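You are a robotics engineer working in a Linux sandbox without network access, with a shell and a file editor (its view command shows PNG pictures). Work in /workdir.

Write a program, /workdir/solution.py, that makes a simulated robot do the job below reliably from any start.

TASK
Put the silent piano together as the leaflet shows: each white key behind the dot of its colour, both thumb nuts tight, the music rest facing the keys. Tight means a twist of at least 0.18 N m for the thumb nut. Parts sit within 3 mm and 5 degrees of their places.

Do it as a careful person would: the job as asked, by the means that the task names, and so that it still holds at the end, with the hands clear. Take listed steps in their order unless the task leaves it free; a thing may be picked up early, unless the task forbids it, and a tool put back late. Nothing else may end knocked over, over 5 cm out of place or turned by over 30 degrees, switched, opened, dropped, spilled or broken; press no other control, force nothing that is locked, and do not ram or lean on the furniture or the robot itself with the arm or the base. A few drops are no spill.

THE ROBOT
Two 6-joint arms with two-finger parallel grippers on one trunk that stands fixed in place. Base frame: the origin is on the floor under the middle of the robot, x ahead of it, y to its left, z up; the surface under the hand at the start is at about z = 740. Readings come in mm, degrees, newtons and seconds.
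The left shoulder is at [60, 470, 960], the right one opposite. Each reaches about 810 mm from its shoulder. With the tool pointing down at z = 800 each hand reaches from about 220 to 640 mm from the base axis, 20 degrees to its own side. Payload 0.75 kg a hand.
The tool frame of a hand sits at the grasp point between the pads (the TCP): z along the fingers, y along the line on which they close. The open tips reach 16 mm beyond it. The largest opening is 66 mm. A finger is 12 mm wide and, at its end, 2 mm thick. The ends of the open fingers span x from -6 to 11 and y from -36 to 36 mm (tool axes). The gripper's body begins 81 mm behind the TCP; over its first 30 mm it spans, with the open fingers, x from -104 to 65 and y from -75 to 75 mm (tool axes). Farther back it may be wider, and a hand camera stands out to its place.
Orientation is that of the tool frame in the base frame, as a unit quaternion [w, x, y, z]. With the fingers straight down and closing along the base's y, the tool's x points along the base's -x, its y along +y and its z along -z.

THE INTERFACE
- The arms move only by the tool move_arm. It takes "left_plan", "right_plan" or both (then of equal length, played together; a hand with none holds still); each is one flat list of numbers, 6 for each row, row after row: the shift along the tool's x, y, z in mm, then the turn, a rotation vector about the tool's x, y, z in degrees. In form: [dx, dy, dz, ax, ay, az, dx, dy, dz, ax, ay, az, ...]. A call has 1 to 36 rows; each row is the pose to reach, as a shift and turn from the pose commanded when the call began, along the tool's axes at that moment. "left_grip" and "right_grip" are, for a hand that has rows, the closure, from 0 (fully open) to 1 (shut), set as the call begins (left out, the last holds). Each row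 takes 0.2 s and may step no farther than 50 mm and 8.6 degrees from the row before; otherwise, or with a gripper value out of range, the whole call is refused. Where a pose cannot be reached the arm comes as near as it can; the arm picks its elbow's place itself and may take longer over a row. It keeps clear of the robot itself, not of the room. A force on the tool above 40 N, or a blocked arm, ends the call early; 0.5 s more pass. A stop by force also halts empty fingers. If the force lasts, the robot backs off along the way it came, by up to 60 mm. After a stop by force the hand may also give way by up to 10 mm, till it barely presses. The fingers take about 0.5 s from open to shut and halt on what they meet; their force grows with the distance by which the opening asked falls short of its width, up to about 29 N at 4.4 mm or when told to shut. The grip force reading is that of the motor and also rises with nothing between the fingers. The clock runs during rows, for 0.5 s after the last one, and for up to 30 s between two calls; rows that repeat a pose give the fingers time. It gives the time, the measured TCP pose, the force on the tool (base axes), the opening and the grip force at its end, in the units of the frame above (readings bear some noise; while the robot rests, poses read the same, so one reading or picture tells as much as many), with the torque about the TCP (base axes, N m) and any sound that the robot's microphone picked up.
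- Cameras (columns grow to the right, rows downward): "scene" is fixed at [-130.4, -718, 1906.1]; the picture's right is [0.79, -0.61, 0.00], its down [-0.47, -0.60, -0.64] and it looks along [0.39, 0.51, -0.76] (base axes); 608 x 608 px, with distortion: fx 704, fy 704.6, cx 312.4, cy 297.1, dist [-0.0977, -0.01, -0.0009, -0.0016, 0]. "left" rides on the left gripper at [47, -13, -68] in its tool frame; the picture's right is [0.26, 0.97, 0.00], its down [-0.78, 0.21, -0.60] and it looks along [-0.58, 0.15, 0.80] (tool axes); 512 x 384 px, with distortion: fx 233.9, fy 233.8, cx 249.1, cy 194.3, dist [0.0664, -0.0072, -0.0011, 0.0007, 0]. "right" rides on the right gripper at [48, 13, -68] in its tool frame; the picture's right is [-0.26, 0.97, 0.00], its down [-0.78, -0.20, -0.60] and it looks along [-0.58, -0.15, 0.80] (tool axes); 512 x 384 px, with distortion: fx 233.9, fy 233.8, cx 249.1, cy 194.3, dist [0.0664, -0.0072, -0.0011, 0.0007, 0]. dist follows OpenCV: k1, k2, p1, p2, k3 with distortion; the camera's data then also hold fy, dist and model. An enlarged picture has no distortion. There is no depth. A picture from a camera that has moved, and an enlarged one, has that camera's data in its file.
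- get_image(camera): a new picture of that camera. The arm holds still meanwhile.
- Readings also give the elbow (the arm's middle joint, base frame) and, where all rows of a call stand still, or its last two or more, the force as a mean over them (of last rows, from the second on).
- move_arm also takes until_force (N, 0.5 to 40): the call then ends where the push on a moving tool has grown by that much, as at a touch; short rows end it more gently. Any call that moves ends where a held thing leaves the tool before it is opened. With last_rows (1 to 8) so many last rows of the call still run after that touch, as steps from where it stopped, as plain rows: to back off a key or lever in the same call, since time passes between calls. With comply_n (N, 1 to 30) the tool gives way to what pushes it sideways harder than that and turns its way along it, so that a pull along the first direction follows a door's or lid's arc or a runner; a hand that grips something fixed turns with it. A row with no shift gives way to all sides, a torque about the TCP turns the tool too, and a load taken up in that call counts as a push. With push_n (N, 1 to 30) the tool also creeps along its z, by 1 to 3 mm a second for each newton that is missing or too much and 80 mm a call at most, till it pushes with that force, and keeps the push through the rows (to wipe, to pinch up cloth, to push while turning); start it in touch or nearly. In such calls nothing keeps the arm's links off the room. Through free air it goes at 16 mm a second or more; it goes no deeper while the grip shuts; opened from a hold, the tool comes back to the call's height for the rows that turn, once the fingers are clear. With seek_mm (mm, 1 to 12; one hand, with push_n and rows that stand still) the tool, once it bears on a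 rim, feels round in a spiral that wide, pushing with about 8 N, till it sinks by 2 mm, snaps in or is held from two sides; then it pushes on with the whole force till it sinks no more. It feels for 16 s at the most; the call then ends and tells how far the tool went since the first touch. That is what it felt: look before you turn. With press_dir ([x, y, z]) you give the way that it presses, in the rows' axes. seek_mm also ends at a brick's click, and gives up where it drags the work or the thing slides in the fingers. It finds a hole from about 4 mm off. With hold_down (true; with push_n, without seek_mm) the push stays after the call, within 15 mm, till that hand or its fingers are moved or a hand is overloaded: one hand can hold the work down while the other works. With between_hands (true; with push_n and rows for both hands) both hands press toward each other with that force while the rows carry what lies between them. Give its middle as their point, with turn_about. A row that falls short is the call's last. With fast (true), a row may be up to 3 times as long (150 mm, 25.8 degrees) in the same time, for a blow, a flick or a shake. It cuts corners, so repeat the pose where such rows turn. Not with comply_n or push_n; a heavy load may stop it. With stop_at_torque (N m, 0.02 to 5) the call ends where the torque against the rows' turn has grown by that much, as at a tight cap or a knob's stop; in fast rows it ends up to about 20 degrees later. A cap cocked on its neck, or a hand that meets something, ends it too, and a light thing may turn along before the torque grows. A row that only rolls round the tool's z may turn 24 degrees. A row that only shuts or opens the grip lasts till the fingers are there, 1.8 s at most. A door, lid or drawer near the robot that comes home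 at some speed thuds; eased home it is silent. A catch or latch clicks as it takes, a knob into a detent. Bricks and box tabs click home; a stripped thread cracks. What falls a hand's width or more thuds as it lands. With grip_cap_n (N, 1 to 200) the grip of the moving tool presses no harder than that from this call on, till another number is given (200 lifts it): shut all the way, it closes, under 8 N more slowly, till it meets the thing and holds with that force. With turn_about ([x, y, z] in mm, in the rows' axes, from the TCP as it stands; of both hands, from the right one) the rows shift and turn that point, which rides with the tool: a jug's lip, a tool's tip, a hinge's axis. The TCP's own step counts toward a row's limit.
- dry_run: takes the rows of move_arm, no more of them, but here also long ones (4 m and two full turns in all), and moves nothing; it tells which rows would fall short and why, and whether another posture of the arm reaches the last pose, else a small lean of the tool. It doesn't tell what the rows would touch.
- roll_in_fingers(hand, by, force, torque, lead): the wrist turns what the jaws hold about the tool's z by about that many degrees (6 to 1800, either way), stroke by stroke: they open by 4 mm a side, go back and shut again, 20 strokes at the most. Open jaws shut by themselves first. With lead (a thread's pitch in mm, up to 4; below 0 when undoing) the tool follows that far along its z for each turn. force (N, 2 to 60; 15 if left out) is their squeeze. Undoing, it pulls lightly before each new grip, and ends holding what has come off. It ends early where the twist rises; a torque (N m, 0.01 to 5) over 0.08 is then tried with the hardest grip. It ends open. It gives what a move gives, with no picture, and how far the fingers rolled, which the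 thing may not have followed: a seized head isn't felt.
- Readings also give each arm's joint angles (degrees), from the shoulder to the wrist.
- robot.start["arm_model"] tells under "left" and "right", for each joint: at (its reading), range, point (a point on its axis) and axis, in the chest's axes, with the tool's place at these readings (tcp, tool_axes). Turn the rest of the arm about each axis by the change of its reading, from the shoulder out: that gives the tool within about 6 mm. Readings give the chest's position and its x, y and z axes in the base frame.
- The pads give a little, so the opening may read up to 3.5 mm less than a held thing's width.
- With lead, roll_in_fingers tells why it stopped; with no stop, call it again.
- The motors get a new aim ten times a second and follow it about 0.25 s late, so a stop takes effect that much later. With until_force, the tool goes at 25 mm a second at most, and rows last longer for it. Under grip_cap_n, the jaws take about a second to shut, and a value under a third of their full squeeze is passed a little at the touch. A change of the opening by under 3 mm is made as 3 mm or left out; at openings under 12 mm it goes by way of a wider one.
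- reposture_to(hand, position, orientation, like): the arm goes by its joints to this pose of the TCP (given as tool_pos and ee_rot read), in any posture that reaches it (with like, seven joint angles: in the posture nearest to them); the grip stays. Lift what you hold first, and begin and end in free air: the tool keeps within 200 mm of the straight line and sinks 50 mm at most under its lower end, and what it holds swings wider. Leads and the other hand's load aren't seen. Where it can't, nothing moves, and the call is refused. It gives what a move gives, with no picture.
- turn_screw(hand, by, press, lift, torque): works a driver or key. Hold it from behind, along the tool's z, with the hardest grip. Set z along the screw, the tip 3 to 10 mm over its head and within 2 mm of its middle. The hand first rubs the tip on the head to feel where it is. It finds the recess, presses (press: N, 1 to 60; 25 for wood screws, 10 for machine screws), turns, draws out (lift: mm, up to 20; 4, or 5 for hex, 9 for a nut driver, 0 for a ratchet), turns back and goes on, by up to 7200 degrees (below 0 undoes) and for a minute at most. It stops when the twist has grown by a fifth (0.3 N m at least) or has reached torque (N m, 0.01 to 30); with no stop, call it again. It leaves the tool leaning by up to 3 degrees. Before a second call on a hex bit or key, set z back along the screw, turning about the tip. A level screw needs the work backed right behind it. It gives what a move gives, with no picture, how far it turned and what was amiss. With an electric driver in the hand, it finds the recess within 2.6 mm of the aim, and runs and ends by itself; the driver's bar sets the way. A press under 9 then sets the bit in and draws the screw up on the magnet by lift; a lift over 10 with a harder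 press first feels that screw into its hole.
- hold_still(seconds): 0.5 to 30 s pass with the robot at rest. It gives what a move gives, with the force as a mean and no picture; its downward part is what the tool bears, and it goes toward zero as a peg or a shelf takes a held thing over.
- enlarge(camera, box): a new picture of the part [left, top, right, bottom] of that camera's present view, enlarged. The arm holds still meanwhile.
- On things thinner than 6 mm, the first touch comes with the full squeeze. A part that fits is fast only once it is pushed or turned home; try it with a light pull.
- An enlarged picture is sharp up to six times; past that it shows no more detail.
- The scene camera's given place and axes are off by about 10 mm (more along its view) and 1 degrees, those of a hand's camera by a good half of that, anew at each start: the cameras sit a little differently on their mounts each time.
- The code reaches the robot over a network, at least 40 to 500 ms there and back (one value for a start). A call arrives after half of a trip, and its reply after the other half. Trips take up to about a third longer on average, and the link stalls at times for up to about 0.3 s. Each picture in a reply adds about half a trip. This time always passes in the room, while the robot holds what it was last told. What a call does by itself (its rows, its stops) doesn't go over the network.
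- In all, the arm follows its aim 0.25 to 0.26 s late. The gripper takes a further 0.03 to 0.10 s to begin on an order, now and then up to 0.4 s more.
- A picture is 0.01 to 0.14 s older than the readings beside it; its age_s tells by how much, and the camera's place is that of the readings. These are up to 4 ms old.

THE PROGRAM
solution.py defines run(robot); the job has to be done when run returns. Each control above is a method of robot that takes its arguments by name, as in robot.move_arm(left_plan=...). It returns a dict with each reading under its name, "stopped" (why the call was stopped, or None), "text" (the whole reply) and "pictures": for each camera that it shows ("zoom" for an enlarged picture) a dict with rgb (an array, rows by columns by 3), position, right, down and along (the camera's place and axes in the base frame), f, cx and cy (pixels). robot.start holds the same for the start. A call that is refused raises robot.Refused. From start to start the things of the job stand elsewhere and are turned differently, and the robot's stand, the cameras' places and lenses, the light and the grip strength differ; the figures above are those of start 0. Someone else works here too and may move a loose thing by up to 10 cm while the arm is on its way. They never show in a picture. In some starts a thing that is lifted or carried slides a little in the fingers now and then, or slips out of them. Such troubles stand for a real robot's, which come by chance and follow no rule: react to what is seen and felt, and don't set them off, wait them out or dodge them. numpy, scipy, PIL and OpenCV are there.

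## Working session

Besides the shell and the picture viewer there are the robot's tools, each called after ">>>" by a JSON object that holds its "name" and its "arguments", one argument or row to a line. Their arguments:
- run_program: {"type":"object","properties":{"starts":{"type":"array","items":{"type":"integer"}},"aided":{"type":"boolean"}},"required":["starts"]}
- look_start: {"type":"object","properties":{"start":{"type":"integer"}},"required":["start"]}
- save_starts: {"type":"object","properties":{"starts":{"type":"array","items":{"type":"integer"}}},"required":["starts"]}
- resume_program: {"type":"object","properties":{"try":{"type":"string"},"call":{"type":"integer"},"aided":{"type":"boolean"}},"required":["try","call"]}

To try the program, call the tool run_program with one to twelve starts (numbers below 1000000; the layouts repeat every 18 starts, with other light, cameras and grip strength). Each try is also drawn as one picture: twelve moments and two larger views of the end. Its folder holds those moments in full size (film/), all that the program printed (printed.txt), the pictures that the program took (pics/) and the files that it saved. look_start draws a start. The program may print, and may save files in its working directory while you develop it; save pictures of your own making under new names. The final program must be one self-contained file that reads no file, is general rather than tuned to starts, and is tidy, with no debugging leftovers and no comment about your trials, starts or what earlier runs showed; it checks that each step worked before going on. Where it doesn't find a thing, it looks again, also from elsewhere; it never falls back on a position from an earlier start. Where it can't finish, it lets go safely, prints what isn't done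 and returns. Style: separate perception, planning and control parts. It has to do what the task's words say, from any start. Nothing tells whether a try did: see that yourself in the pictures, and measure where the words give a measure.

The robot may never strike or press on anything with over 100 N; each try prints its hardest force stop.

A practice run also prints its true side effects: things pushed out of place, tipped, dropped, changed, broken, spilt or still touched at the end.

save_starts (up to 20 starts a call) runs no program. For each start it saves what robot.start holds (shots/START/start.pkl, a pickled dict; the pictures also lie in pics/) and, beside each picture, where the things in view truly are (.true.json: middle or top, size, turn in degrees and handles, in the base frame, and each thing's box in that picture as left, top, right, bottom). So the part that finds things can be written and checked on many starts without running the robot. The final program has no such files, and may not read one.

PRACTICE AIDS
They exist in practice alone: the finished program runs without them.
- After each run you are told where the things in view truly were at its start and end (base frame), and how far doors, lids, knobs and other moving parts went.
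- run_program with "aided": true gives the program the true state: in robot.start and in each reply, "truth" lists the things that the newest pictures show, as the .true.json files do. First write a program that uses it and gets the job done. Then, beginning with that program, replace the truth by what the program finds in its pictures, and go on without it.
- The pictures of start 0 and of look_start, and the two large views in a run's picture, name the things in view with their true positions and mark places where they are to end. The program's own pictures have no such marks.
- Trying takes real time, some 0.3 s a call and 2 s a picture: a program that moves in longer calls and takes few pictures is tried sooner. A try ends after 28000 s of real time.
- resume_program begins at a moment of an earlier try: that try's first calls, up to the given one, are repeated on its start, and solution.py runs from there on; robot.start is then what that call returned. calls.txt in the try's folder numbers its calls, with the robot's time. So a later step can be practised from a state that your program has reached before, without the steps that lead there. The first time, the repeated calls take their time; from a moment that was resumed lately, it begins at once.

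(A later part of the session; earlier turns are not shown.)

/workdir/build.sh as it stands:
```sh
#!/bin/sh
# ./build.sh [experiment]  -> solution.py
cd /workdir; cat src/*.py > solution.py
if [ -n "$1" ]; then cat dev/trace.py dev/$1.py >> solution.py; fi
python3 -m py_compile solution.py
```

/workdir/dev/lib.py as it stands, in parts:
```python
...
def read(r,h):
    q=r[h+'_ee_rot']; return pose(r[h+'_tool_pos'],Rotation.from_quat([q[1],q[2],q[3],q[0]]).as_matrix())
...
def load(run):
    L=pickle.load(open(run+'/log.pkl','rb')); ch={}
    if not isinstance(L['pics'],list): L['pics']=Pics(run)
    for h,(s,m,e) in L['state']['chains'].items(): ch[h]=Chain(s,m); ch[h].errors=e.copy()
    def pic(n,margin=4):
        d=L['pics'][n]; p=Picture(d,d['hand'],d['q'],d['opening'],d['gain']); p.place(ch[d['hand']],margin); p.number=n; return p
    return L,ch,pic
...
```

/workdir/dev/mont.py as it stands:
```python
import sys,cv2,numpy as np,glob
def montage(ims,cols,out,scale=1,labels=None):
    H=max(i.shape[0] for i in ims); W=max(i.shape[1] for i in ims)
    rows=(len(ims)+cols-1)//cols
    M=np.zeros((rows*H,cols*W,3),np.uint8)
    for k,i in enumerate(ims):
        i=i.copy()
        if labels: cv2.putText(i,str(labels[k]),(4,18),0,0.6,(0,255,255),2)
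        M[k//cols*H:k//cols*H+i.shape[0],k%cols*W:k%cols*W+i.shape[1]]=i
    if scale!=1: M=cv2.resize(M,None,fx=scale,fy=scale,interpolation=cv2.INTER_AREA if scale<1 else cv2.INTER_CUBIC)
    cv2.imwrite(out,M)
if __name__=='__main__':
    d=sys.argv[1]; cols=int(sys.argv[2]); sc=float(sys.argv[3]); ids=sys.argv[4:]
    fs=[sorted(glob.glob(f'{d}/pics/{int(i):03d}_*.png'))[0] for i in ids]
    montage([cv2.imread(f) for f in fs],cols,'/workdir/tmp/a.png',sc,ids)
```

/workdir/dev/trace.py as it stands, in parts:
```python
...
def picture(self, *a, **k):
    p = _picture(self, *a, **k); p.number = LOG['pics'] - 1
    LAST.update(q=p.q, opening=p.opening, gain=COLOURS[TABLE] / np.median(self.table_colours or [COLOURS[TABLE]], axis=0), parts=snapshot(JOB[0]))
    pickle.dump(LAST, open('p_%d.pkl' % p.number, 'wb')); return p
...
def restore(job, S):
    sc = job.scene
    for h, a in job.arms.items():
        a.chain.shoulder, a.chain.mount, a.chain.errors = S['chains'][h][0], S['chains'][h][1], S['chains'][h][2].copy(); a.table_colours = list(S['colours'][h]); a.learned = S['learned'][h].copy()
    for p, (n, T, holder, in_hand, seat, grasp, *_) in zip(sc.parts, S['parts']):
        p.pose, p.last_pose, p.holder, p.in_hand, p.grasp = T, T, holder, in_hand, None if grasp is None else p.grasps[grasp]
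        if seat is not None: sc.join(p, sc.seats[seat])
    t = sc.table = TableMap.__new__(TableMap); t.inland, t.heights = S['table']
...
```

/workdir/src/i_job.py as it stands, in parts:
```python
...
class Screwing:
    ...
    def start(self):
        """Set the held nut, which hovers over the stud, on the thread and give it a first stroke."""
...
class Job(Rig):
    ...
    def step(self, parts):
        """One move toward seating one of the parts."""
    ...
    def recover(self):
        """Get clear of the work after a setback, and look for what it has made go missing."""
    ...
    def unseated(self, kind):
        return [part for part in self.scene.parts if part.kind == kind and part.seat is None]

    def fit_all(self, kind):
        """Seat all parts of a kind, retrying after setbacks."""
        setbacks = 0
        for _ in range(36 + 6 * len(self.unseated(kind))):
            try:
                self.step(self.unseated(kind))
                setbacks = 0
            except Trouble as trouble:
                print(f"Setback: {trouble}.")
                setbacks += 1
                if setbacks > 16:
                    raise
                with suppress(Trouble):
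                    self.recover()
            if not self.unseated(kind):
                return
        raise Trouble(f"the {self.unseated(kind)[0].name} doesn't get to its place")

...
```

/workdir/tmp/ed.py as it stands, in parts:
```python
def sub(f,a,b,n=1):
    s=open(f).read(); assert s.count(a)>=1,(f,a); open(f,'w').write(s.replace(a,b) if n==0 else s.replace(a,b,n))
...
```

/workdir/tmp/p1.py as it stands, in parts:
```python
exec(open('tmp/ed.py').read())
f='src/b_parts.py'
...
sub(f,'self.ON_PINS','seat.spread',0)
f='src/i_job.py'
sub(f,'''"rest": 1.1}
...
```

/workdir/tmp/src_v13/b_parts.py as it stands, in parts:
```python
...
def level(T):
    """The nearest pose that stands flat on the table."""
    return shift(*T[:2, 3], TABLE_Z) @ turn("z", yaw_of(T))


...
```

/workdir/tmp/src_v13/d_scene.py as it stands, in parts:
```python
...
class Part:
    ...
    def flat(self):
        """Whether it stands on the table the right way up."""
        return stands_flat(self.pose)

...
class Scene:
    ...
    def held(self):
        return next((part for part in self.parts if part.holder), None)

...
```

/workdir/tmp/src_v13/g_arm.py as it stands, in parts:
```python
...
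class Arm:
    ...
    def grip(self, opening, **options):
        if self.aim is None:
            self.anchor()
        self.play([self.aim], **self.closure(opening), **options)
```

```bash
cd /workdir && python3 - <<'EOF'
exec(open('/workdir/dev/lib.py').read())
for run,n,name in (('025_start69',78,'s69'),('025_start83',163,'s83')):
    L,ch,pic=load('/workdir/runs/'+run); S=dict(L['state']); S['parts']=L['pics'][n]['parts']; S['start']={k:L['start'][k] for k in ('pictures','arm_model')}
    print(name,[(p[0][:7],None if p[1] is None else p[1][:3,3].round().tolist()) for p in S['parts'] if p[4] is None], L['pics'][n]['call'],[p[2] for p in S['parts'] if p[2]])
    pickle.dump(S,open('/workdir/tmp/%s.pkl'%name,'wb'))
EOF
cat > dev/e12.py <<'EOF'
_run = run; S0 = {}
def run(robot):
    S0.update(pickle.load(open('/workdir/tmp/%s.pkl' % ('s69' if robot.start['clock'] < 800 else 's83'), 'rb')))
    robot.start.update(S0['start']); _run(robot)
def main(job):
    restore(job, S0); job.home = level(job.scene.bed.pose); job.bed_moves['rest'] = job.bed_moves['nut'] = 9
    for a in job.arms.values(): a.grip(a.opening); job.lenses[a.hand] = a.picture()
    if job.unseated('white'): job.fit_all('white')
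    else:
        nut = job.unseated('nut')[0]
        for _ in range(6):
            if nut.pose is not None and nut.flat() and not job.scene.held(): break
            try: job.step([nut])
            except Trouble as e:
                print(e); job.recover()
        print(nut.pose)
EOF
./build.sh e12
```

```text
s69 [('key bed', [455.0, -91.0, 741.0]), ('orange ', [448.0, 56.0, 740.0]), ('black k', [491.0, -458.0, 740.0]), ('black k', [521.0, -511.0, 740.0]), ('black k', [481.0, -421.0, 740.0]), ('black k', [474.0, -373.0, 740.0]), ('black k', [497.0, -582.0, 740.0]), ('key rai', [270.0, 106.0, 740.0]), ('thumb n', [306.0, -259.0, 740.0]), ('thumb n', [271.0, -347.0, 740.0]), ('music r', [350.0, -490.0, 740.0])] 259 []
s83 [('key bed', [359.0, -52.0, 740.0]), ('thumb n', [226.0, -354.0, 754.0]), ('music r', [257.0, -442.0, 740.0])] 617 []
```

>>> {"name": "resume_program", "arguments": {
  "try": "025_start69",
  "call": 255,
  "aided": true
}}

```text
start 69: the program ran to its end; ended at 628 s after 35 calls; force stops 0; side effects: none; picture: runs/026_start69/film.png
truly, at the start (base frame, mm): key bed middle [457.0, -91.0, 772.0], turned -91.0 degrees; red dot key middle [461.0, 278.0, 747.0], turned -88.0 degrees; black key middle [488.0, -374.0, 753.0], turned -91.0 degrees; orange dot key middle [468.0, 67.0, 747.0], turned -90.0 degrees; black key middle [496.0, -422.0, 753.0], turned -91.0 degrees; yellow dot key middle [527.0, 167.0, 747.0], turned -94.0 degrees; green dot key middle [463.0, -322.0, 747.0], turned -91.0 degrees; black key middle [505.0, -459.0, 753.0], turned -95.0 degrees; teal dot key middle [583.0, 343.0, 747.0], turned 89.0 degrees; black key middle [536.0, -511.0, 753.0], turned -91.0 degrees; blue dot key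 middle [479.0, -264.0, 747.0], turned -85.0 degrees; black key middle [512.0, -583.0, 753.0], turned -89.0 degrees; purple dot key middle [464.0, 230.0, 747.0], turned -89.0 degrees; pink dot key middle [474.0, 113.0, 747.0], turned -87.0 degrees; key rail middle [272.0, 106.0, 752.0], turned -85.0 degrees; music rest middle [354.0, -490.0, 782.0], turned -85.0 degrees
truly, at the end (base frame, mm): key bed middle [457.0, -91.0, 772.0], turned -91.0 degrees; red dot key middle [467.0, -9.0, 771.0], turned -92.0 degrees; black key middle [488.0, -374.0, 753.0], turned -91.0 degrees; orange dot key middle [467.0, -32.0, 771.0], turned -91.0 degrees; black key middle [496.0, -422.0, 753.0], turned -91.0 degrees; yellow dot key middle [466.0, -56.0, 771.0], turned -91.0 degrees; green dot key middle [466.0, -80.0, 771.0], turned -91.0 degrees; black key middle [505.0, -459.0, 753.0], turned -95.0 degrees; teal dot key middle [465.0, -103.0, 771.0], turned -91.0 degrees; black key middle [536.0, -511.0, 753.0], turned -91.0 degrees; blue dot key middle [465.0, -126.0, 771.0], turned -92.0 degrees; black key middle [512.0, -583.0, 753.0], turned -89.0 degrees; purple dot key middle [464.0, -150.0, 771.0], turned -91.0 degrees; pink dot key middle [463.0, -174.0, 771.0], turned -91.0 degrees; key rail middle [272.0, 106.0, 752.0], turned -85.0 degrees; music rest middle [354.0, -490.0, 782.0], turned -85.0 degrees
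real 228 cpu 15 pics 10 mem 184
```

```bash
cd /workdir && grep -v "SEATED\|bed pic" runs/026_start69/notes.txt | cut -c1-150 | head -40
```

```text
[2 565]   grip 19.5 -> 19.5
[5 567]   grip 20.1 -> 20.1
[6 567] DRAG orange key [448.21  55.81 739.81] [-0.  0.  1.] left [376.57  55.99 770.21] [ 0. 30.  0.]
[9 580]   grip 0.0 -> 0.0
[10 582]   ease [ 1.63 -0.69  3.41 -0.18 -0.17 -0.19] dq [ 0.09 -0.24 -0.27  0.02  0.26  0.27] [-1  1  1 -1 -1 -1]
[14 590]   find_again orange key pic 2 (array([445.,  61., 740.]), array([-0.,  0.,  1.])) 174/0.91 161/0.15 156/0.15 163/0.86 126/0.65 112/0.15 55/0.
[14 590] look left pic 2 doubt 5.00 missing []
[14 590] FETCH orange key left 0,-20,11/30 yaw90 cost 1.4 at [445.25  60.7 ] 
[16 600]   confirm orange key pic 3 [-0.04 -0.23 -0.44  0.1  -0.04 -0.11] 189/0.98
[17 603]   ease [-0.59  1.25 -1.58  0.24  0.03 -0.08] dq [ 0.    0.08  0.21  0.25 -0.05 -0.13] [-1  1 -1  1 -1 -1]
[18 604]   grip 0.0 -> 12.5
[20 606]   hold pic 4 [0.13 0.17 0.32 0.14 0.04 0.26] 147/0.99
[20 606] INSERT orange key [-58.78  20.    23.5 ] lift 0.0 q [-59.  60.  48.  27.  57. 107.]
[22 610]   hold pic 5 [-0.02  0.06  0.17  0.1   0.01  0.06] 121/0.99
[22 610]   offsets [ 2.25  0.12 36.3   2.16  0.12 36.53]
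[23 612]   ease [-0.34  0.33 -2.97  0.21  0.09 -0.21] dq [-0.    0.23  0.09  0.02 -0.18  0.14] [-1  1  1  1 -1 -1]
[24 612]   hold pic 6 [-0.02 -0.    0.12  0.04 -0.    0.06] 110/1.00
[24 612]   offsets [-0.22 -0.15 19.14 -0.06 -0.15 19.07]
[24 612]   LOWER
[26 615]   hold pic 7 [-0.02 -0.02  0.1   0.06 -0.01  0.04] 115/0.97
[26 615]   offsets [0.31 0.05 8.47 0.29 0.05 8.64]
[27 617]   lowered [0.41 0.16 0.48 0.38 0.16 0.8 ]
[28 618]   grip 20.4 -> 20.5
[30 620]   above_seat pic 8 3.218449110815097 [ 0.12 -0.01  1.87 -0.02 -0.03  3.22] 212/0.99 212/0.99 212/0.99
[32 624]   grip 0.0 -> 0.0
[33 626]   ease [ 1.1  -1.04  2.7  -0.1  -0.36 -0.09] dq [-0.03 -0.05 -0.31  0.25  0.09  0.04] [-1  1  1  1 -1 -1]
[35 628]   above_seat pic 9 3.0742096847508944 [-0.32  0.02  1.77 -0.33  0.01  3.07] 245/0.99 245/0.99 216/0.50
```

```bash
cd /workdir && python3 - <<'EOF'
exec(open('tmp/ed.py').read())
sub('src/i_job.py','''                setbacks += 1
''','''                setbacks += 4 if all(part.pose is None for part in self.unseated(kind)) else 1
''')
EOF
./build.sh && cp solution.py tmp/solution_v14.py && rm -rf tmp/src_v14 && cp -r src tmp/src_v14 && sync
python3 -m pyflakes solution.py 2>&1 | head -5; awk 'length>140' solution.py | wc -l; grep -n -i "open(\|pickle\|truth\|trial\|debug\|start [0-9]\|/workdir" solution.py | head; sed -n 1,40p solution.py; cat > tmp/n3.py <<'EOF'
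import ast,builtins,symtable
src=open('/workdir/solution.py').read(); ns={}; exec(compile(src,'s','exec'),ns)
def walk(t):
    for s in t.get_symbols():
        if s.is_global() and s.is_referenced() and s.get_name() not in ns and not hasattr(builtins,s.get_name()): print('undefined',s.get_name(),t.get_name())
    for c in t.get_children(): walk(c)
walk(symtable.symtable(src,'s','exec'))
tree=ast.parse(src); names=[n.id for n in ast.walk(tree) if isinstance(n,ast.Name) and isinstance(n.ctx,ast.Load)]+[n.attr for n in ast.walk(tree) if isinstance(n,ast.Attribute) and isinstance(n.ctx,ast.Load)]
for n in ast.walk(tree):
    if isinstance(n,(ast.FunctionDef,ast.ClassDef)) and n.name not in names and not n.name.startswith('__') and n.name!='run': print('unused',n.name)
    if isinstance(n,ast.Name) and isinstance(n.ctx,ast.Store) and n.id.isupper() and n.id not in names: print('unused',n.id)
EOF
python3 tmp/n3.py
```

```text
python3.13: No module named pyflakes
0
1221:    def still_open(self, picture, points):
2305:            self.unseen *= scene.still_open(self.look_from(*self.best_view(points, interest, self.used)), self.CELLS)
"""Puts the silent piano together: white keys, black keys, key rail, thumb nuts, music rest.

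The hand cameras find the parts by fitting their shapes to the pictures; the same sightings calibrate the arms.
Each part is then fetched, lined up over its pins by sight, let down and checked. What is moved or dropped on the
way is looked for anew. For the nuts the key bed is slid within easy reach, and afterwards back to where it stood.
"""

from collections import Counter, namedtuple
from contextlib import suppress
from copy import copy
from functools import cached_property, lru_cache
from itertools import combinations, product

import cv2
import numpy as np
from scipy.spatial import ConvexHull, KDTree
from scipy.spatial.transform import Rotation

HANDS = ("left", "right")
UP = np.array([0.0, 0.0, 1.0])


class Trouble(Exception):
    """A step didn't go as planned; the job looks again and retries."""


class Stopped(Trouble):
    """A move ended early: at a touch, at a torque, or because the load left the hand."""


# ======================================================================
# Geometry.  Lengths are in mm; poses are 4 x 4 matrices.
# ======================================================================

def pose(position=(0, 0, 0), rotation=None):
    """One pose, or a stack of them for a stack of positions."""
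    T = np.tile(np.eye(4), np.shape(position)[:-1] + (1, 1))
    T[..., :3, 3] = position
    if rotation is not None:
        T[..., :3, :3] = rotation
unused STEEL
```

```bash
cd /workdir && ./build.sh && cmp solution.py tmp/solution_v14.py && echo same && wc -l solution.py && python3 tmp/n3.py; python3 -c "import ast,sys; ast.parse(open('solution.py').read()); print('ok')"; grep -n -i "truth\|trace\|open(" solution.py | head
```

```text
same
2904 solution.py
unused STEEL
ok
1221:    def still_open(self, picture, points):
2305:            self.unseen *= scene.still_open(self.look_from(*self.best_view(points, interest, self.used)), self.CELLS)
```

>>> {"name": "run_program", "arguments": {
  "starts": [85,87,89,90,93,94,95,96,98,99,101,115]
}}

```text
start 85: the program ran to its end; ended at 1159 s after 676 calls; force stops 0; side effects: none; picture: runs/027_start85/film.png
truly, at the start (base frame, mm): key bed middle [450.0, -96.0, 772.0], turned -87.0 degrees; red dot key middle [517.0, 275.0, 747.0], turned -90.0 degrees; black key middle [502.0, -367.0, 753.0], turned -90.0 degrees; orange dot key middle [521.0, 78.0, 747.0], turned -91.0 degrees; black key middle [581.0, -404.0, 753.0], turned -94.0 degrees; yellow dot key middle [580.0, 170.0, 747.0], turned -85.0 degrees; green dot key middle [491.0, -322.0, 747.0], turned -94.0 degrees; black key middle [524.0, -451.0, 753.0], turned -98.0 degrees; teal dot key middle [590.0, 385.0, 747.0], turned -72.0 degrees; black key middle [519.0, -506.0, 753.0], turned -92.0 degrees; blue dot key middle [506.0, -264.0, 747.0], turned -95.0 degrees; black key middle [554.0, -571.0, 753.0], turned -88.0 degrees; purple dot key middle [527.0, 231.0, 747.0], turned -92.0 degrees; pink dot key middle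 [517.0, 120.0, 747.0], turned -90.0 degrees; key rail middle [336.0, 250.0, 752.0], turned -81.0 degrees; music rest middle [369.0, -503.0, 782.0], turned -100.0 degrees
truly, at the end (base frame, mm): key bed middle [428.0, -101.0, 772.0], turned -84.0 degrees; red dot key middle [428.0, -18.0, 771.0], turned -84.0 degrees; black key middle [464.0, -121.0, 777.0], turned -84.0 degrees; orange dot key middle [431.0, -42.0, 771.0], turned -84.0 degrees; black key middle [461.0, -94.0, 777.0], turned -84.0 degrees; yellow dot key middle [433.0, -65.0, 771.0], turned -84.0 degrees; green dot key middle [436.0, -88.0, 771.0], turned -84.0 degrees; black key middle [467.0, -147.0, 777.0], turned -84.0 degrees; teal dot key middle [438.0, -112.0, 771.0], turned -84.0 degrees; black key middle [454.0, -25.0, 777.0], turned -84.0 degrees; blue dot key middle [440.0, -135.0, 771.0], turned -84.0 degrees; black key middle [456.0, -53.0, 777.0], turned -84.0 degrees; purple dot key middle [443.0, -158.0, 771.0], turned -84.0 degrees; pink dot key middle [445.0, -182.0, 771.0], turned -84.0 degrees; key rail middle [470.0, -96.0, 796.0], turned -84.0 degrees; music rest middle [472.0, -96.0, 840.0], turned -84.0 degrees
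A thumb nut takes 0.39 N m.
Setback: the thumb nut isn't where it was.
A thumb nut takes 0.39 N m.
Setback: the music rest isn't where it was.
Setback: the right arm was stopped in row 4 (right hand): the held thing left the tool; the commanded pose is now the measured one.
The piano is put together.

start 87: the program ran to its end; ended at 1303 s after 685 calls; force stops 0; side effects: none; picture: runs/027_start87/film.png
truly, at the start (base frame, mm): key bed middle [457.0, -91.0, 772.0], turned -91.0 degrees; red dot key middle [461.0, 278.0, 747.0], turned -88.0 degrees; black key middle [488.0, -374.0, 753.0], turned -91.0 degrees; orange dot key middle [468.0, 67.0, 747.0], turned -90.0 degrees; black key middle [496.0, -422.0, 753.0], turned -91.0 degrees; yellow dot key middle [527.0, 167.0, 747.0], turned -94.0 degrees; green dot key middle [463.0, -322.0, 747.0], turned -91.0 degrees; black key middle [505.0, -459.0, 753.0], turned -95.0 degrees; teal dot key middle [583.0, 343.0, 747.0], turned 89.0 degrees; black key middle [536.0, -511.0, 753.0], turned -91.0 degrees; blue dot key middle [479.0, -264.0, 747.0], turned -85.0 degrees; black key middle [512.0, -583.0, 753.0], turned -89.0 degrees; purple dot key middle [464.0, 230.0, 747.0], turned -89.0 degrees; pink dot key middle [474.0, 113.0, 747.0], turned -87.0 degrees; key rail middle [272.0, 106.0, 752.0], turned -85.0 degrees; music rest middle [354.0, -490.0, 782.0], turned -85.0 degrees
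truly, at the end (base frame, mm): key bed middle [438.0, -97.0, 772.0], turned -90.0 degrees; red dot key middle [447.0, -15.0, 771.0], turned -90.0 degrees; black key middle [471.0, -121.0, 777.0], turned -91.0 degrees; orange dot key middle [447.0, -38.0, 771.0], turned -90.0 degrees; black key middle [471.0, -53.0, 777.0], turned -90.0 degrees; yellow dot key middle [447.0, -62.0, 771.0], turned -91.0 degrees; green dot key middle [447.0, -85.0, 771.0], turned -91.0 degrees; black key middle [471.0, -24.0, 777.0], turned -90.0 degrees; teal dot key middle [447.0, -109.0, 771.0], turned -91.0 degrees; black key middle [471.0, -148.0, 777.0], turned -91.0 degrees; blue dot key middle [446.0, -132.0, 771.0], turned -91.0 degrees; black key middle [471.0, -94.0, 777.0], turned -90.0 degrees; purple dot key middle [447.0, -156.0, 771.0], turned -91.0 degrees; pink dot key middle [446.0, -180.0, 771.0], turned -91.0 degrees; key rail middle [481.0, -97.0, 796.0], turned -90.0 degrees; music rest middle [482.0, -96.0, 840.0], turned -90.0 degrees
Setback: the left arm was stopped in row 11 (left hand): the held thing left the tool; the commanded pose is now the measured one.
A thumb nut takes 0.51 N m.
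A thumb nut takes 0.38 N m.
The piano is put together.

start 89: the program ran to its end; ended at 1564 s after 871 calls; force stops 0; side effects: none; picture: runs/027_start89/film.png
truly, at the start (base frame, mm): key bed middle [534.0, -53.0, 772.0], turned -88.0 degrees; red dot key middle [517.0, 325.0, 747.0], turned -90.0 degrees; black key middle [521.0, -312.0, 753.0], turned -88.0 degrees; orange dot key middle [541.0, 129.0, 747.0], turned -92.0 degrees; black key middle [587.0, -362.0, 753.0], turned -85.0 degrees; yellow dot key middle [580.0, 226.0, 747.0], turned -86.0 degrees; green dot key middle [545.0, -271.0, 747.0], turned -92.0 degrees; black key middle [561.0, -405.0, 753.0], turned -88.0 degrees; teal dot key middle [605.0, 461.0, 747.0], turned 140.0 degrees; black key middle [522.0, -446.0, 753.0], turned -83.0 degrees; blue dot key middle [520.0, -214.0, 747.0], turned -90.0 degrees; black key middle [553.0, -531.0, 753.0], turned -97.0 degrees; purple dot key middle [587.0, 282.0, 747.0], turned -89.0 degrees; pink dot key middle [516.0, 174.0, 747.0], turned -91.0 degrees; key rail middle [338.0, 229.0, 752.0], turned 85.0 degrees; music rest middle [345.0, -452.0, 782.0], turned -115.0 degrees
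truly, at the end (base frame, mm): key bed middle [511.0, -57.0, 772.0], turned -86.0 degrees; red dot key middle [513.0, 25.0, 771.0], turned -86.0 degrees; black key middle [548.0, -105.0, 777.0], turned -86.0 degrees; orange dot key middle [515.0, 2.0, 771.0], turned -86.0 degrees; black key middle [546.0, -78.0, 777.0], turned -86.0 degrees; yellow dot key middle [517.0, -21.0, 771.0], turned -86.0 degrees; green dot key middle [519.0, -45.0, 771.0], turned -86.0 degrees; black key middle [544.0, -51.0, 777.0], turned -86.0 degrees; teal dot key middle [520.0, -68.0, 771.0], turned -86.0 degrees; black key middle [541.0, -10.0, 777.0], turned -86.0 degrees; blue dot key middle [522.0, -92.0, 771.0], turned -86.0 degrees; black key middle [539.0, 18.0, 777.0], turned -86.0 degrees; purple dot key middle [524.0, -115.0, 771.0], turned -86.0 degrees; pink dot key middle [525.0, -139.0, 771.0], turned -86.0 degrees; key rail middle [553.0, -55.0, 796.0], turned 94.0 degrees; music rest middle [555.0, -55.0, 840.0], turned -86.0 degrees
Setback: the green key isn't where it was.
Setback: the right arm was stopped in row 11 (right hand): the held thing left the tool; the commanded pose is now the measured one.
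Setback: the key bed isn't where it was.
A thumb nut takes 0.45 N m.
Setback: the key bed isn't where it was.
A thumb nut takes 0.32 N m.
Setback: the right arm was stopped in row 11 (right hand): the held thing left the tool; the commanded pose is now the measured one.
Setback: the music rest or its neighbour has moved.
The piano is put together.

start 90: the program ran to its end; ended at 1491 s after 786 calls; force stops 0; side effects: none; picture: runs/027_start90/film.png
truly, at the start (base frame, mm): key bed middle [433.0, 52.0, 772.0], turned -84.0 degrees; red dot key middle [433.0, 425.0, 747.0], turned -89.0 degrees; black key middle [450.0, -223.0, 753.0], turned -89.0 degrees; orange dot key middle [417.0, 217.0, 747.0], turned -90.0 degrees; black key middle [537.0, -268.0, 753.0], turned -90.0 degrees; yellow dot key middle [417.0, 328.0, 747.0], turned -90.0 degrees; green dot key middle [461.0, -166.0, 747.0], turned -90.0 degrees; black key middle [459.0, -314.0, 753.0], turned -93.0 degrees; teal dot key middle [488.0, 553.0, 747.0], turned -123.0 degrees; black key middle [442.0, -347.0, 753.0], turned -90.0 degrees; blue dot key middle [438.0, -119.0, 747.0], turned -93.0 degrees; black key middle [472.0, -431.0, 753.0], turned -108.0 degrees; purple dot key middle [459.0, 374.0, 747.0], turned -89.0 degrees; pink dot key middle [469.0, 272.0, 747.0], turned -86.0 degrees; key rail middle [228.0, 421.0, 752.0], turned 82.0 degrees; music rest middle [284.0, -289.0, 782.0], turned -117.0 degrees
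truly, at the end (base frame, mm): key bed middle [406.0, 49.0, 772.0], turned -86.0 degrees; red dot key middle [408.0, 131.0, 771.0], turned -86.0 degrees; black key middle [434.0, 123.0, 777.0], turned -86.0 degrees; orange dot key middle [410.0, 108.0, 771.0], turned -86.0 degrees; black key middle [443.0, 0.0, 777.0], turned -86.0 degrees; yellow dot key middle [412.0, 84.0, 771.0], turned -86.0 degrees; green dot key middle [414.0, 61.0, 771.0], turned -86.0 degrees; black key middle [436.0, 96.0, 777.0], turned -86.0 degrees; teal dot key middle [416.0, 37.0, 771.0], turned -86.0 degrees; black key middle [439.0, 54.0, 777.0], turned -86.0 degrees; blue dot key middle [417.0, 14.0, 771.0], turned -86.0 degrees; black key middle [441.0, 27.0, 777.0], turned -86.0 degrees; purple dot key middle [419.0, -10.0, 771.0], turned -86.0 degrees; pink dot key middle [420.0, -33.0, 771.0], turned -86.0 degrees; key rail middle [449.0, 52.0, 796.0], turned -86.0 degrees; music rest middle [451.0, 52.0, 840.0], turned -86.0 degrees
Setback: the yellow key isn't where it was.
Setback: the fingers didn't get beside the black key.
Setback: the left arm was stopped in row 3 (left hand): the held thing left the tool; the commanded pose is now the measured one.
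A thumb nut takes 0.49 N m.
Setback: the thumb nut or its neighbour has moved.
Setback: the right arm was stopped in row 3 (right hand): the held thing left the tool; the commanded pose is now the measured one.
A thumb nut takes 0.37 N m.
The piano is put together.

start 93: the program ran to its end; ended at 1313 s after 682 calls; force stops 0; side effects: none; picture: runs/027_start93/film.png
truly, at the start (base frame, mm): key bed middle [365.0, -41.0, 772.0], turned -86.0 degrees; red dot key middle [434.0, 327.0, 747.0], turned -88.0 degrees; black key middle [379.0, -326.0, 753.0], turned -89.0 degrees; orange dot key middle [408.0, 136.0, 747.0], turned -90.0 degrees; black key middle [445.0, -373.0, 753.0], turned -89.0 degrees; yellow dot key middle [430.0, 236.0, 747.0], turned -91.0 degrees; green dot key middle [435.0, -276.0, 747.0], turned -88.0 degrees; black key middle [422.0, -405.0, 753.0], turned -88.0 degrees; teal dot key middle [541.0, 385.0, 747.0], turned -97.0 degrees; black key middle [455.0, -446.0, 753.0], turned -91.0 degrees; blue dot key middle [427.0, -222.0, 747.0], turned -91.0 degrees; black key middle [567.0, -491.0, 753.0], turned -94.0 degrees; purple dot key middle [418.0, 281.0, 747.0], turned -90.0 degrees; pink dot key middle [426.0, 179.0, 747.0], turned -90.0 degrees; key rail middle [242.0, 233.0, 752.0], turned -94.0 degrees; music rest middle [257.0, -447.0, 782.0], turned -75.0 degrees
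truly, at the end (base frame, mm): key bed middle [328.0, -129.0, 772.0], turned -87.0 degrees; red dot key middle [331.0, -46.0, 771.0], turned -87.0 degrees; black key middle [362.0, -151.0, 777.0], turned -87.0 degrees; orange dot key middle [333.0, -70.0, 771.0], turned -87.0 degrees; black key middle [360.0, -124.0, 777.0], turned -87.0 degrees; yellow dot key middle [335.0, -93.0, 771.0], turned -87.0 degrees; green dot key middle [336.0, -117.0, 771.0], turned -87.0 degrees; black key middle [358.0, -82.0, 777.0], turned -87.0 degrees; teal dot key middle [337.0, -140.0, 771.0], turned -87.0 degrees; black key middle [364.0, -177.0, 777.0], turned -87.0 degrees; blue dot key middle [338.0, -164.0, 771.0], turned -87.0 degrees; black key middle [356.0, -54.0, 777.0], turned -87.0 degrees; purple dot key middle [340.0, -187.0, 771.0], turned -87.0 degrees; pink dot key middle [341.0, -211.0, 771.0], turned -87.0 degrees; key rail middle [371.0, -126.0, 796.0], turned -86.0 degrees; music rest middle [372.0, -126.0, 840.0], turned -86.0 degrees
Setback: the black key or its neighbour has moved.
Setback: the black key or its neighbour has moved.
A thumb nut takes 0.34 N m.
A thumb nut takes 0.43 N m.
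The piano is put together.

start 94: the program ran to its end; ended at 1362 s after 679 calls; force stops 0; side effects: none; picture: runs/027_start94/film.png
truly, at the start (base frame, mm): key bed middle [512.0, -149.0, 772.0], turned -86.0 degrees; red dot key middle [528.0, 262.0, 747.0], turned -90.0 degrees; black key middle [528.0, -423.0, 753.0], turned -95.0 degrees; orange dot key middle [518.0, 17.0, 747.0], turned -90.0 degrees; black key middle [498.0, -469.0, 753.0], turned -91.0 degrees; yellow dot key middle [513.0, 137.0, 747.0], turned -93.0 degrees; green dot key middle [492.0, -364.0, 747.0], turned -87.0 degrees; black key middle [532.0, -508.0, 753.0], turned -91.0 degrees; teal dot key middle [591.0, 333.0, 747.0], turned 79.0 degrees; black key middle [537.0, -551.0, 753.0], turned -92.0 degrees; blue dot key middle [518.0, -315.0, 747.0], turned -90.0 degrees; black key middle [622.0, -624.0, 753.0], turned -66.0 degrees; purple dot key middle [518.0, 181.0, 747.0], turned -90.0 degrees; pink dot key middle [535.0, 71.0, 747.0], turned -95.0 degrees; key rail middle [349.0, 197.0, 752.0], turned -95.0 degrees; music rest middle [374.0, -576.0, 782.0], turned -72.0 degrees
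truly, at the end (base frame, mm): key bed middle [493.0, -153.0, 772.0], turned -87.0 degrees; red dot key middle [497.0, -71.0, 771.0], turned -87.0 degrees; black key middle [526.0, -148.0, 777.0], turned -87.0 degrees; orange dot key middle [498.0, -94.0, 771.0], turned -87.0 degrees; black key middle [529.0, -201.0, 777.0], turned -87.0 degrees; yellow dot key middle [499.0, -117.0, 771.0], turned -87.0 degrees; green dot key middle [501.0, -141.0, 771.0], turned -87.0 degrees; black key middle [522.0, -79.0, 777.0], turned -86.0 degrees; teal dot key middle [502.0, -164.0, 771.0], turned -87.0 degrees; black key middle [527.0, -175.0, 777.0], turned -87.0 degrees; blue dot key middle [504.0, -188.0, 771.0], turned -87.0 degrees; black key middle [524.0, -107.0, 777.0], turned -87.0 degrees; purple dot key middle [505.0, -211.0, 771.0], turned -87.0 degrees; pink dot key middle [506.0, -235.0, 771.0], turned -87.0 degrees; key rail middle [535.0, -151.0, 796.0], turned -87.0 degrees; music rest middle [537.0, -151.0, 840.0], turned -87.0 degrees
Setback: the black key doesn't lie as it was put down.
Setback: the black key or its neighbour has moved.
A thumb nut takes 0.39 N m.
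A thumb nut takes 0.40 N m.
The piano is put together.

start 95: the program ran to its end; ended at 1535 s after 779 calls; force stops 0; side effects: none; picture: runs/027_start95/film.png
truly, at the start (base frame, mm): key bed middle [495.0, -91.0, 772.0], turned -93.0 degrees; red dot key middle [523.0, 276.0, 747.0], turned -89.0 degrees; black key middle [605.0, -375.0, 753.0], turned -93.0 degrees; orange dot key middle [518.0, 67.0, 747.0], turned -90.0 degrees; black key middle [573.0, -411.0, 753.0], turned -92.0 degrees; yellow dot key middle [543.0, 175.0, 747.0], turned -86.0 degrees; green dot key middle [558.0, -320.0, 747.0], turned -91.0 degrees; black key middle [561.0, -463.0, 753.0], turned -89.0 degrees; teal dot key middle [677.0, 339.0, 747.0], turned -97.0 degrees; black key middle [566.0, -494.0, 753.0], turned -90.0 degrees; blue dot key middle [503.0, -250.0, 747.0], turned -90.0 degrees; black key middle [505.0, -561.0, 753.0], turned -108.0 degrees; purple dot key middle [518.0, 231.0, 747.0], turned -90.0 degrees; pink dot key middle [450.0, 120.0, 747.0], turned -86.0 degrees; key rail middle [342.0, 290.0, 752.0], turned 79.0 degrees; music rest middle [333.0, -448.0, 782.0], turned -95.0 degrees
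truly, at the end (base frame, mm): key bed middle [473.0, -93.0, 772.0], turned -93.0 degrees; red dot key middle [486.0, -11.0, 771.0], turned -93.0 degrees; black key middle [505.0, -118.0, 777.0], turned -93.0 degrees; orange dot key middle [485.0, -34.0, 771.0], turned -93.0 degrees; black key middle [506.0, -91.0, 777.0], turned -93.0 degrees; yellow dot key middle [483.0, -58.0, 771.0], turned -93.0 degrees; green dot key middle [482.0, -81.0, 771.0], turned -93.0 degrees; black key middle [509.0, -50.0, 777.0], turned -93.0 degrees; teal dot key middle [481.0, -105.0, 771.0], turned -93.0 degrees; black key middle [510.0, -22.0, 777.0], turned -93.0 degrees; blue dot key middle [479.0, -128.0, 771.0], turned -93.0 degrees; black key middle [503.0, -145.0, 777.0], turned -93.0 degrees; purple dot key middle [478.0, -152.0, 771.0], turned -93.0 degrees; pink dot key middle [477.0, -175.0, 771.0], turned -93.0 degrees; key rail middle [516.0, -96.0, 796.0], turned 86.0 degrees; music rest middle [517.0, -96.0, 840.0], turned -93.0 degrees
Setback: the right arm was stopped in row 3 (right hand): the held thing left the tool; the commanded pose is now the measured one.
Setback: the right arm was stopped in row 5 (right hand): the held thing left the tool; the commanded pose is now the measured one.
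A thumb nut takes 0.36 N m.
A thumb nut takes 0.33 N m.
The piano is put together.

start 96: the program ran to its end; ended at 1157 s after 668 calls; force stops 0; side effects: none; picture: runs/027_start96/film.png
truly, at the start (base frame, mm): key bed middle [361.0, 49.0, 772.0], turned 85.0 degrees; red dot key middle [439.0, 434.0, 747.0], turned -88.0 degrees; black key middle [447.0, -215.0, 753.0], turned -89.0 degrees; orange dot key middle [418.0, 217.0, 747.0], turned -90.0 degrees; black key middle [444.0, -260.0, 753.0], turned -97.0 degrees; yellow dot key middle [475.0, 322.0, 747.0], turned 92.0 degrees; green dot key middle [396.0, -179.0, 747.0], turned -91.0 degrees; black key middle [435.0, -308.0, 753.0], turned -95.0 degrees; teal dot key middle [413.0, 525.0, 747.0], turned -99.0 degrees; black key middle [419.0, -349.0, 753.0], turned -91.0 degrees; blue dot key middle [436.0, -131.0, 747.0], turned -87.0 degrees; black key middle [447.0, -407.0, 753.0], turned -77.0 degrees; purple dot key middle [412.0, 378.0, 747.0], turned -87.0 degrees; pink dot key middle [391.0, 266.0, 747.0], turned -85.0 degrees; key rail middle [255.0, 476.0, 752.0], turned 90.0 degrees; music rest middle [220.0, -331.0, 782.0], turned -87.0 degrees
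truly, at the end (base frame, mm): key bed middle [335.0, 47.0, 772.0], turned 83.0 degrees; red dot key middle [317.0, -34.0, 771.0], turned 83.0 degrees; black key middle [294.0, -21.0, 777.0], turned 83.0 degrees; orange dot key middle [320.0, -10.0, 771.0], turned 83.0 degrees; black key middle [297.0, 7.0, 777.0], turned 83.0 degrees; yellow dot key middle [323.0, 13.0, 771.0], turned 83.0 degrees; green dot key middle [326.0, 36.0, 771.0], turned 83.0 degrees; black key middle [302.0, 48.0, 777.0], turned 83.0 degrees; teal dot key middle [328.0, 60.0, 771.0], turned 83.0 degrees; black key middle [306.0, 74.0, 777.0], turned 83.0 degrees; blue dot key middle [332.0, 83.0, 771.0], turned 83.0 degrees; black key middle [309.0, 101.0, 777.0], turned 83.0 degrees; purple dot key middle [335.0, 106.0, 771.0], turned 83.0 degrees; pink dot key middle [338.0, 130.0, 771.0], turned 83.0 degrees; key rail middle [293.0, 53.0, 796.0], turned -98.0 degrees; music rest middle [291.0, 53.0, 840.0], turned 83.0 degrees
A thumb nut takes 0.36 N m.
A thumb nut takes 0.42 N m.
The piano is put together.

start 98: the program ran to its end; ended at 1270 s after 691 calls; force stops 0; side effects: none; picture: runs/027_start98/film.png
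truly, at the start (base frame, mm): key bed middle [462.0, -91.0, 772.0], turned -91.0 degrees; red dot key middle [547.0, 294.0, 747.0], turned -86.0 degrees; black key middle [495.0, -373.0, 753.0], turned -96.0 degrees; orange dot key middle [484.0, 66.0, 747.0], turned -87.0 degrees; black key middle [503.0, -417.0, 753.0], turned -92.0 degrees; yellow dot key middle [460.0, 184.0, 747.0], turned -91.0 degrees; green dot key middle [492.0, -324.0, 747.0], turned -92.0 degrees; black key middle [507.0, -452.0, 753.0], turned -92.0 degrees; teal dot key middle [453.0, 436.0, 747.0], turned 47.0 degrees; black key middle [522.0, -489.0, 753.0], turned -88.0 degrees; blue dot key middle [475.0, -253.0, 747.0], turned -85.0 degrees; black key middle [564.0, -575.0, 753.0], turned -97.0 degrees; purple dot key middle [504.0, 237.0, 747.0], turned -89.0 degrees; pink dot key middle [469.0, 125.0, 747.0], turned -86.0 degrees; key rail middle [264.0, 235.0, 752.0], turned -90.0 degrees; music rest middle [306.0, -514.0, 782.0], turned -108.0 degrees
truly, at the end (base frame, mm): key bed middle [441.0, -96.0, 772.0], turned -91.0 degrees; red dot key middle [451.0, -14.0, 771.0], turned -91.0 degrees; black key middle [474.0, -120.0, 777.0], turned -91.0 degrees; orange dot key middle [451.0, -37.0, 771.0], turned -91.0 degrees; black key middle [474.0, -93.0, 777.0], turned -91.0 degrees; yellow dot key middle [450.0, -61.0, 771.0], turned -91.0 degrees; green dot key middle [450.0, -84.0, 771.0], turned -91.0 degrees; black key middle [473.0, -147.0, 777.0], turned -91.0 degrees; teal dot key middle [449.0, -108.0, 771.0], turned -91.0 degrees; black key middle [475.0, -52.0, 777.0], turned -91.0 degrees; blue dot key middle [449.0, -131.0, 771.0], turned -91.0 degrees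; black key middle [476.0, -24.0, 777.0], turned -91.0 degrees; purple dot key middle [448.0, -155.0, 771.0], turned -91.0 degrees; pink dot key middle [448.0, -178.0, 771.0], turned -91.0 degrees; key rail middle [484.0, -97.0, 796.0], turned 89.0 degrees; music rest middle [486.0, -97.0, 840.0], turned -91.0 degrees
Setback: the black key doesn't lie as it was put down.
Setback: the black key isn't where it was.
A thumb nut takes 0.44 N m.
A thumb nut takes 0.36 N m.
The piano is put together.

start 99: the program ran to its end; ended at 1604 s after 707 calls; force stops 0; side effects: none; picture: runs/027_start99/film.png
truly, at the start (base frame, mm): key bed middle [532.0, -149.0, 772.0], turned -87.0 degrees; red dot key middle [514.0, 240.0, 747.0], turned -90.0 degrees; black key middle [552.0, -424.0, 753.0], turned -92.0 degrees; orange dot key middle [444.0, 32.0, 747.0], turned -84.0 degrees; black key middle [536.0, -464.0, 753.0], turned -90.0 degrees; yellow dot key middle [517.0, 128.0, 747.0], turned -90.0 degrees; green dot key middle [509.0, -380.0, 747.0], turned -93.0 degrees; black key middle [531.0, -513.0, 753.0], turned -87.0 degrees; teal dot key middle [509.0, 325.0, 747.0], turned -67.0 degrees; black key middle [519.0, -561.0, 753.0], turned -90.0 degrees; blue dot key middle [602.0, -324.0, 747.0], turned -95.0 degrees; black key middle [446.0, -613.0, 753.0], turned -98.0 degrees; purple dot key middle [563.0, 169.0, 747.0], turned -90.0 degrees; pink dot key middle [560.0, 86.0, 747.0], turned -89.0 degrees; key rail middle [343.0, 198.0, 752.0], turned -86.0 degrees; music rest middle [355.0, -489.0, 782.0], turned -95.0 degrees
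truly, at the end (base frame, mm): key bed middle [511.0, -152.0, 772.0], turned -87.0 degrees; red dot key middle [516.0, -70.0, 771.0], turned -87.0 degrees; black key middle [544.0, -147.0, 777.0], turned -88.0 degrees; orange dot key middle [517.0, -93.0, 771.0], turned -87.0 degrees; black key middle [541.0, -78.0, 777.0], turned -87.0 degrees; yellow dot key middle [518.0, -117.0, 771.0], turned -88.0 degrees; green dot key middle [519.0, -140.0, 771.0], turned -88.0 degrees; black key middle [542.0, -106.0, 777.0], turned -87.0 degrees; teal dot key middle [520.0, -164.0, 771.0], turned -88.0 degrees; black key middle [545.0, -174.0, 777.0], turned -88.0 degrees; blue dot key middle [521.0, -187.0, 771.0], turned -88.0 degrees; black key middle [546.0, -201.0, 777.0], turned -88.0 degrees; purple dot key middle [522.0, -211.0, 771.0], turned -88.0 degrees; pink dot key middle [523.0, -234.0, 771.0], turned -88.0 degrees; key rail middle [553.0, -151.0, 796.0], turned 93.0 degrees; music rest middle [555.0, -151.0, 840.0], turned -87.0 degrees
A thumb nut takes 0.43 N m.
A thumb nut takes 0.49 N m.
The piano is put together.

start 101: the program ran to its end; ended at 1311 s after 714 calls; force stops 0; side effects: none; picture: runs/027_start101/film.png
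truly, at the start (base frame, mm): key bed middle [361.0, -64.0, 772.0], turned -90.0 degrees; red dot key middle [436.0, 325.0, 747.0], turned -93.0 degrees; black key middle [432.0, -296.0, 753.0], turned -92.0 degrees; orange dot key middle [427.0, 90.0, 747.0], turned 88.0 degrees; black key middle [427.0, -349.0, 753.0], turned -102.0 degrees; yellow dot key middle [435.0, 231.0, 747.0], turned -90.0 degrees; green dot key middle [457.0, -259.0, 747.0], turned 90.0 degrees; black key middle [492.0, -404.0, 753.0], turned -90.0 degrees; teal dot key middle [329.0, 439.0, 747.0], turned -95.0 degrees; black key middle [422.0, -455.0, 753.0], turned -88.0 degrees; blue dot key middle [418.0, -215.0, 747.0], turned -90.0 degrees; black key middle [415.0, -541.0, 753.0], turned -84.0 degrees; purple dot key middle [418.0, 281.0, 747.0], turned -90.0 degrees; pink dot key middle [431.0, 159.0, 747.0], turned -92.0 degrees; key rail middle [248.0, 238.0, 752.0], turned -96.0 degrees; music rest middle [259.0, -443.0, 782.0], turned -100.0 degrees
truly, at the end (base frame, mm): key bed middle [336.0, -62.0, 772.0], turned -87.0 degrees; red dot key middle [340.0, 20.0, 771.0], turned -87.0 degrees; black key middle [367.0, -16.0, 777.0], turned -87.0 degrees; orange dot key middle [342.0, -3.0, 771.0], turned -87.0 degrees; black key middle [369.0, -57.0, 777.0], turned -87.0 degrees; yellow dot key middle [343.0, -26.0, 771.0], turned -87.0 degrees; green dot key middle [344.0, -50.0, 771.0], turned -87.0 degrees; black key middle [370.0, -84.0, 777.0], turned -87.0 degrees; teal dot key middle [346.0, -73.0, 771.0], turned -87.0 degrees; black key middle [372.0, -111.0, 777.0], turned -87.0 degrees; blue dot key middle [347.0, -97.0, 771.0], turned -87.0 degrees;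 black key middle [365.0, 12.0, 777.0], turned -87.0 degrees; purple dot key middle [348.0, -121.0, 771.0], turned -87.0 degrees; pink dot key middle [349.0, -144.0, 771.0], turned -87.0 degrees; key rail middle [379.0, -60.0, 796.0], turned 94.0 degrees; music rest middle [381.0, -60.0, 840.0], turned -86.0 degrees
Setback: the right arm was stopped in row 3 (right hand): the held thing left the tool; the commanded pose is now the measured one.
Setback: the right arm was stopped in row 4 (right hand): the held thing left the tool; the commanded pose is now the measured one.
Setback: the black key or its neighbour has moved.
A thumb nut takes 0.37 N m.
A thumb nut takes 0.32 N m.
The piano is put together.

start 115: the program ran to its end; ended at 1926 s after 831 calls; force stops 0; side effects: none; picture: runs/027_start115/film.png
truly, at the start (base frame, mm): key bed middle [533.0, 51.0, 772.0], turned -87.0 degrees; red dot key middle [453.0, 428.0, 747.0], turned -92.0 degrees; black key middle [543.0, -227.0, 753.0], turned -93.0 degrees; orange dot key middle [507.0, 213.0, 747.0], turned -90.0 degrees; black key middle [583.0, -268.0, 753.0], turned -91.0 degrees; yellow dot key middle [534.0, 310.0, 747.0], turned -94.0 degrees; green dot key middle [518.0, -175.0, 747.0], turned -90.0 degrees; black key middle [565.0, -306.0, 753.0], turned -86.0 degrees; teal dot key middle [484.0, 579.0, 747.0], turned 145.0 degrees; black key middle [542.0, -347.0, 753.0], turned -90.0 degrees; blue dot key middle [567.0, -119.0, 747.0], turned -89.0 degrees; black key middle [572.0, -415.0, 753.0], turned -101.0 degrees; purple dot key middle [524.0, 372.0, 747.0], turned -85.0 degrees; pink dot key middle [569.0, 259.0, 747.0], turned -89.0 degrees;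 key rail middle [353.0, 219.0, 752.0], turned -89.0 degrees; music rest middle [395.0, -277.0, 782.0], turned -80.0 degrees
truly, at the end (base frame, mm): key bed middle [508.0, 58.0, 772.0], turned -90.0 degrees; red dot key middle [516.0, 140.0, 771.0], turned -90.0 degrees; black key middle [541.0, 130.0, 777.0], turned -90.0 degrees; orange dot key middle [516.0, 117.0, 771.0], turned -90.0 degrees; black key middle [541.0, 102.0, 777.0], turned -90.0 degrees; yellow dot key middle [516.0, 93.0, 771.0], turned -90.0 degrees; green dot key middle [516.0, 70.0, 771.0], turned -90.0 degrees; black key middle [540.0, 7.0, 777.0], turned -91.0 degrees; teal dot key middle [516.0, 46.0, 771.0], turned -90.0 degrees; black key middle [540.0, 61.0, 777.0], turned -90.0 degrees; blue dot key middle [516.0, 23.0, 771.0], turned -90.0 degrees; black key middle [540.0, 34.0, 777.0], turned -90.0 degrees; purple dot key middle [515.0, -1.0, 771.0], turned -90.0 degrees; pink dot key middle [515.0, -24.0, 771.0], turned -91.0 degrees; key rail middle [550.0, 56.0, 796.0], turned -90.0 degrees; music rest middle [552.0, 57.0, 840.0], turned -90.0 degrees
Setback: the purple key isn't where it was.
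Setback: the black key doesn't come over its pins.
A thumb nut takes 0.35 N m.
A thumb nut takes 0.26 N m.
The piano is put together.
```

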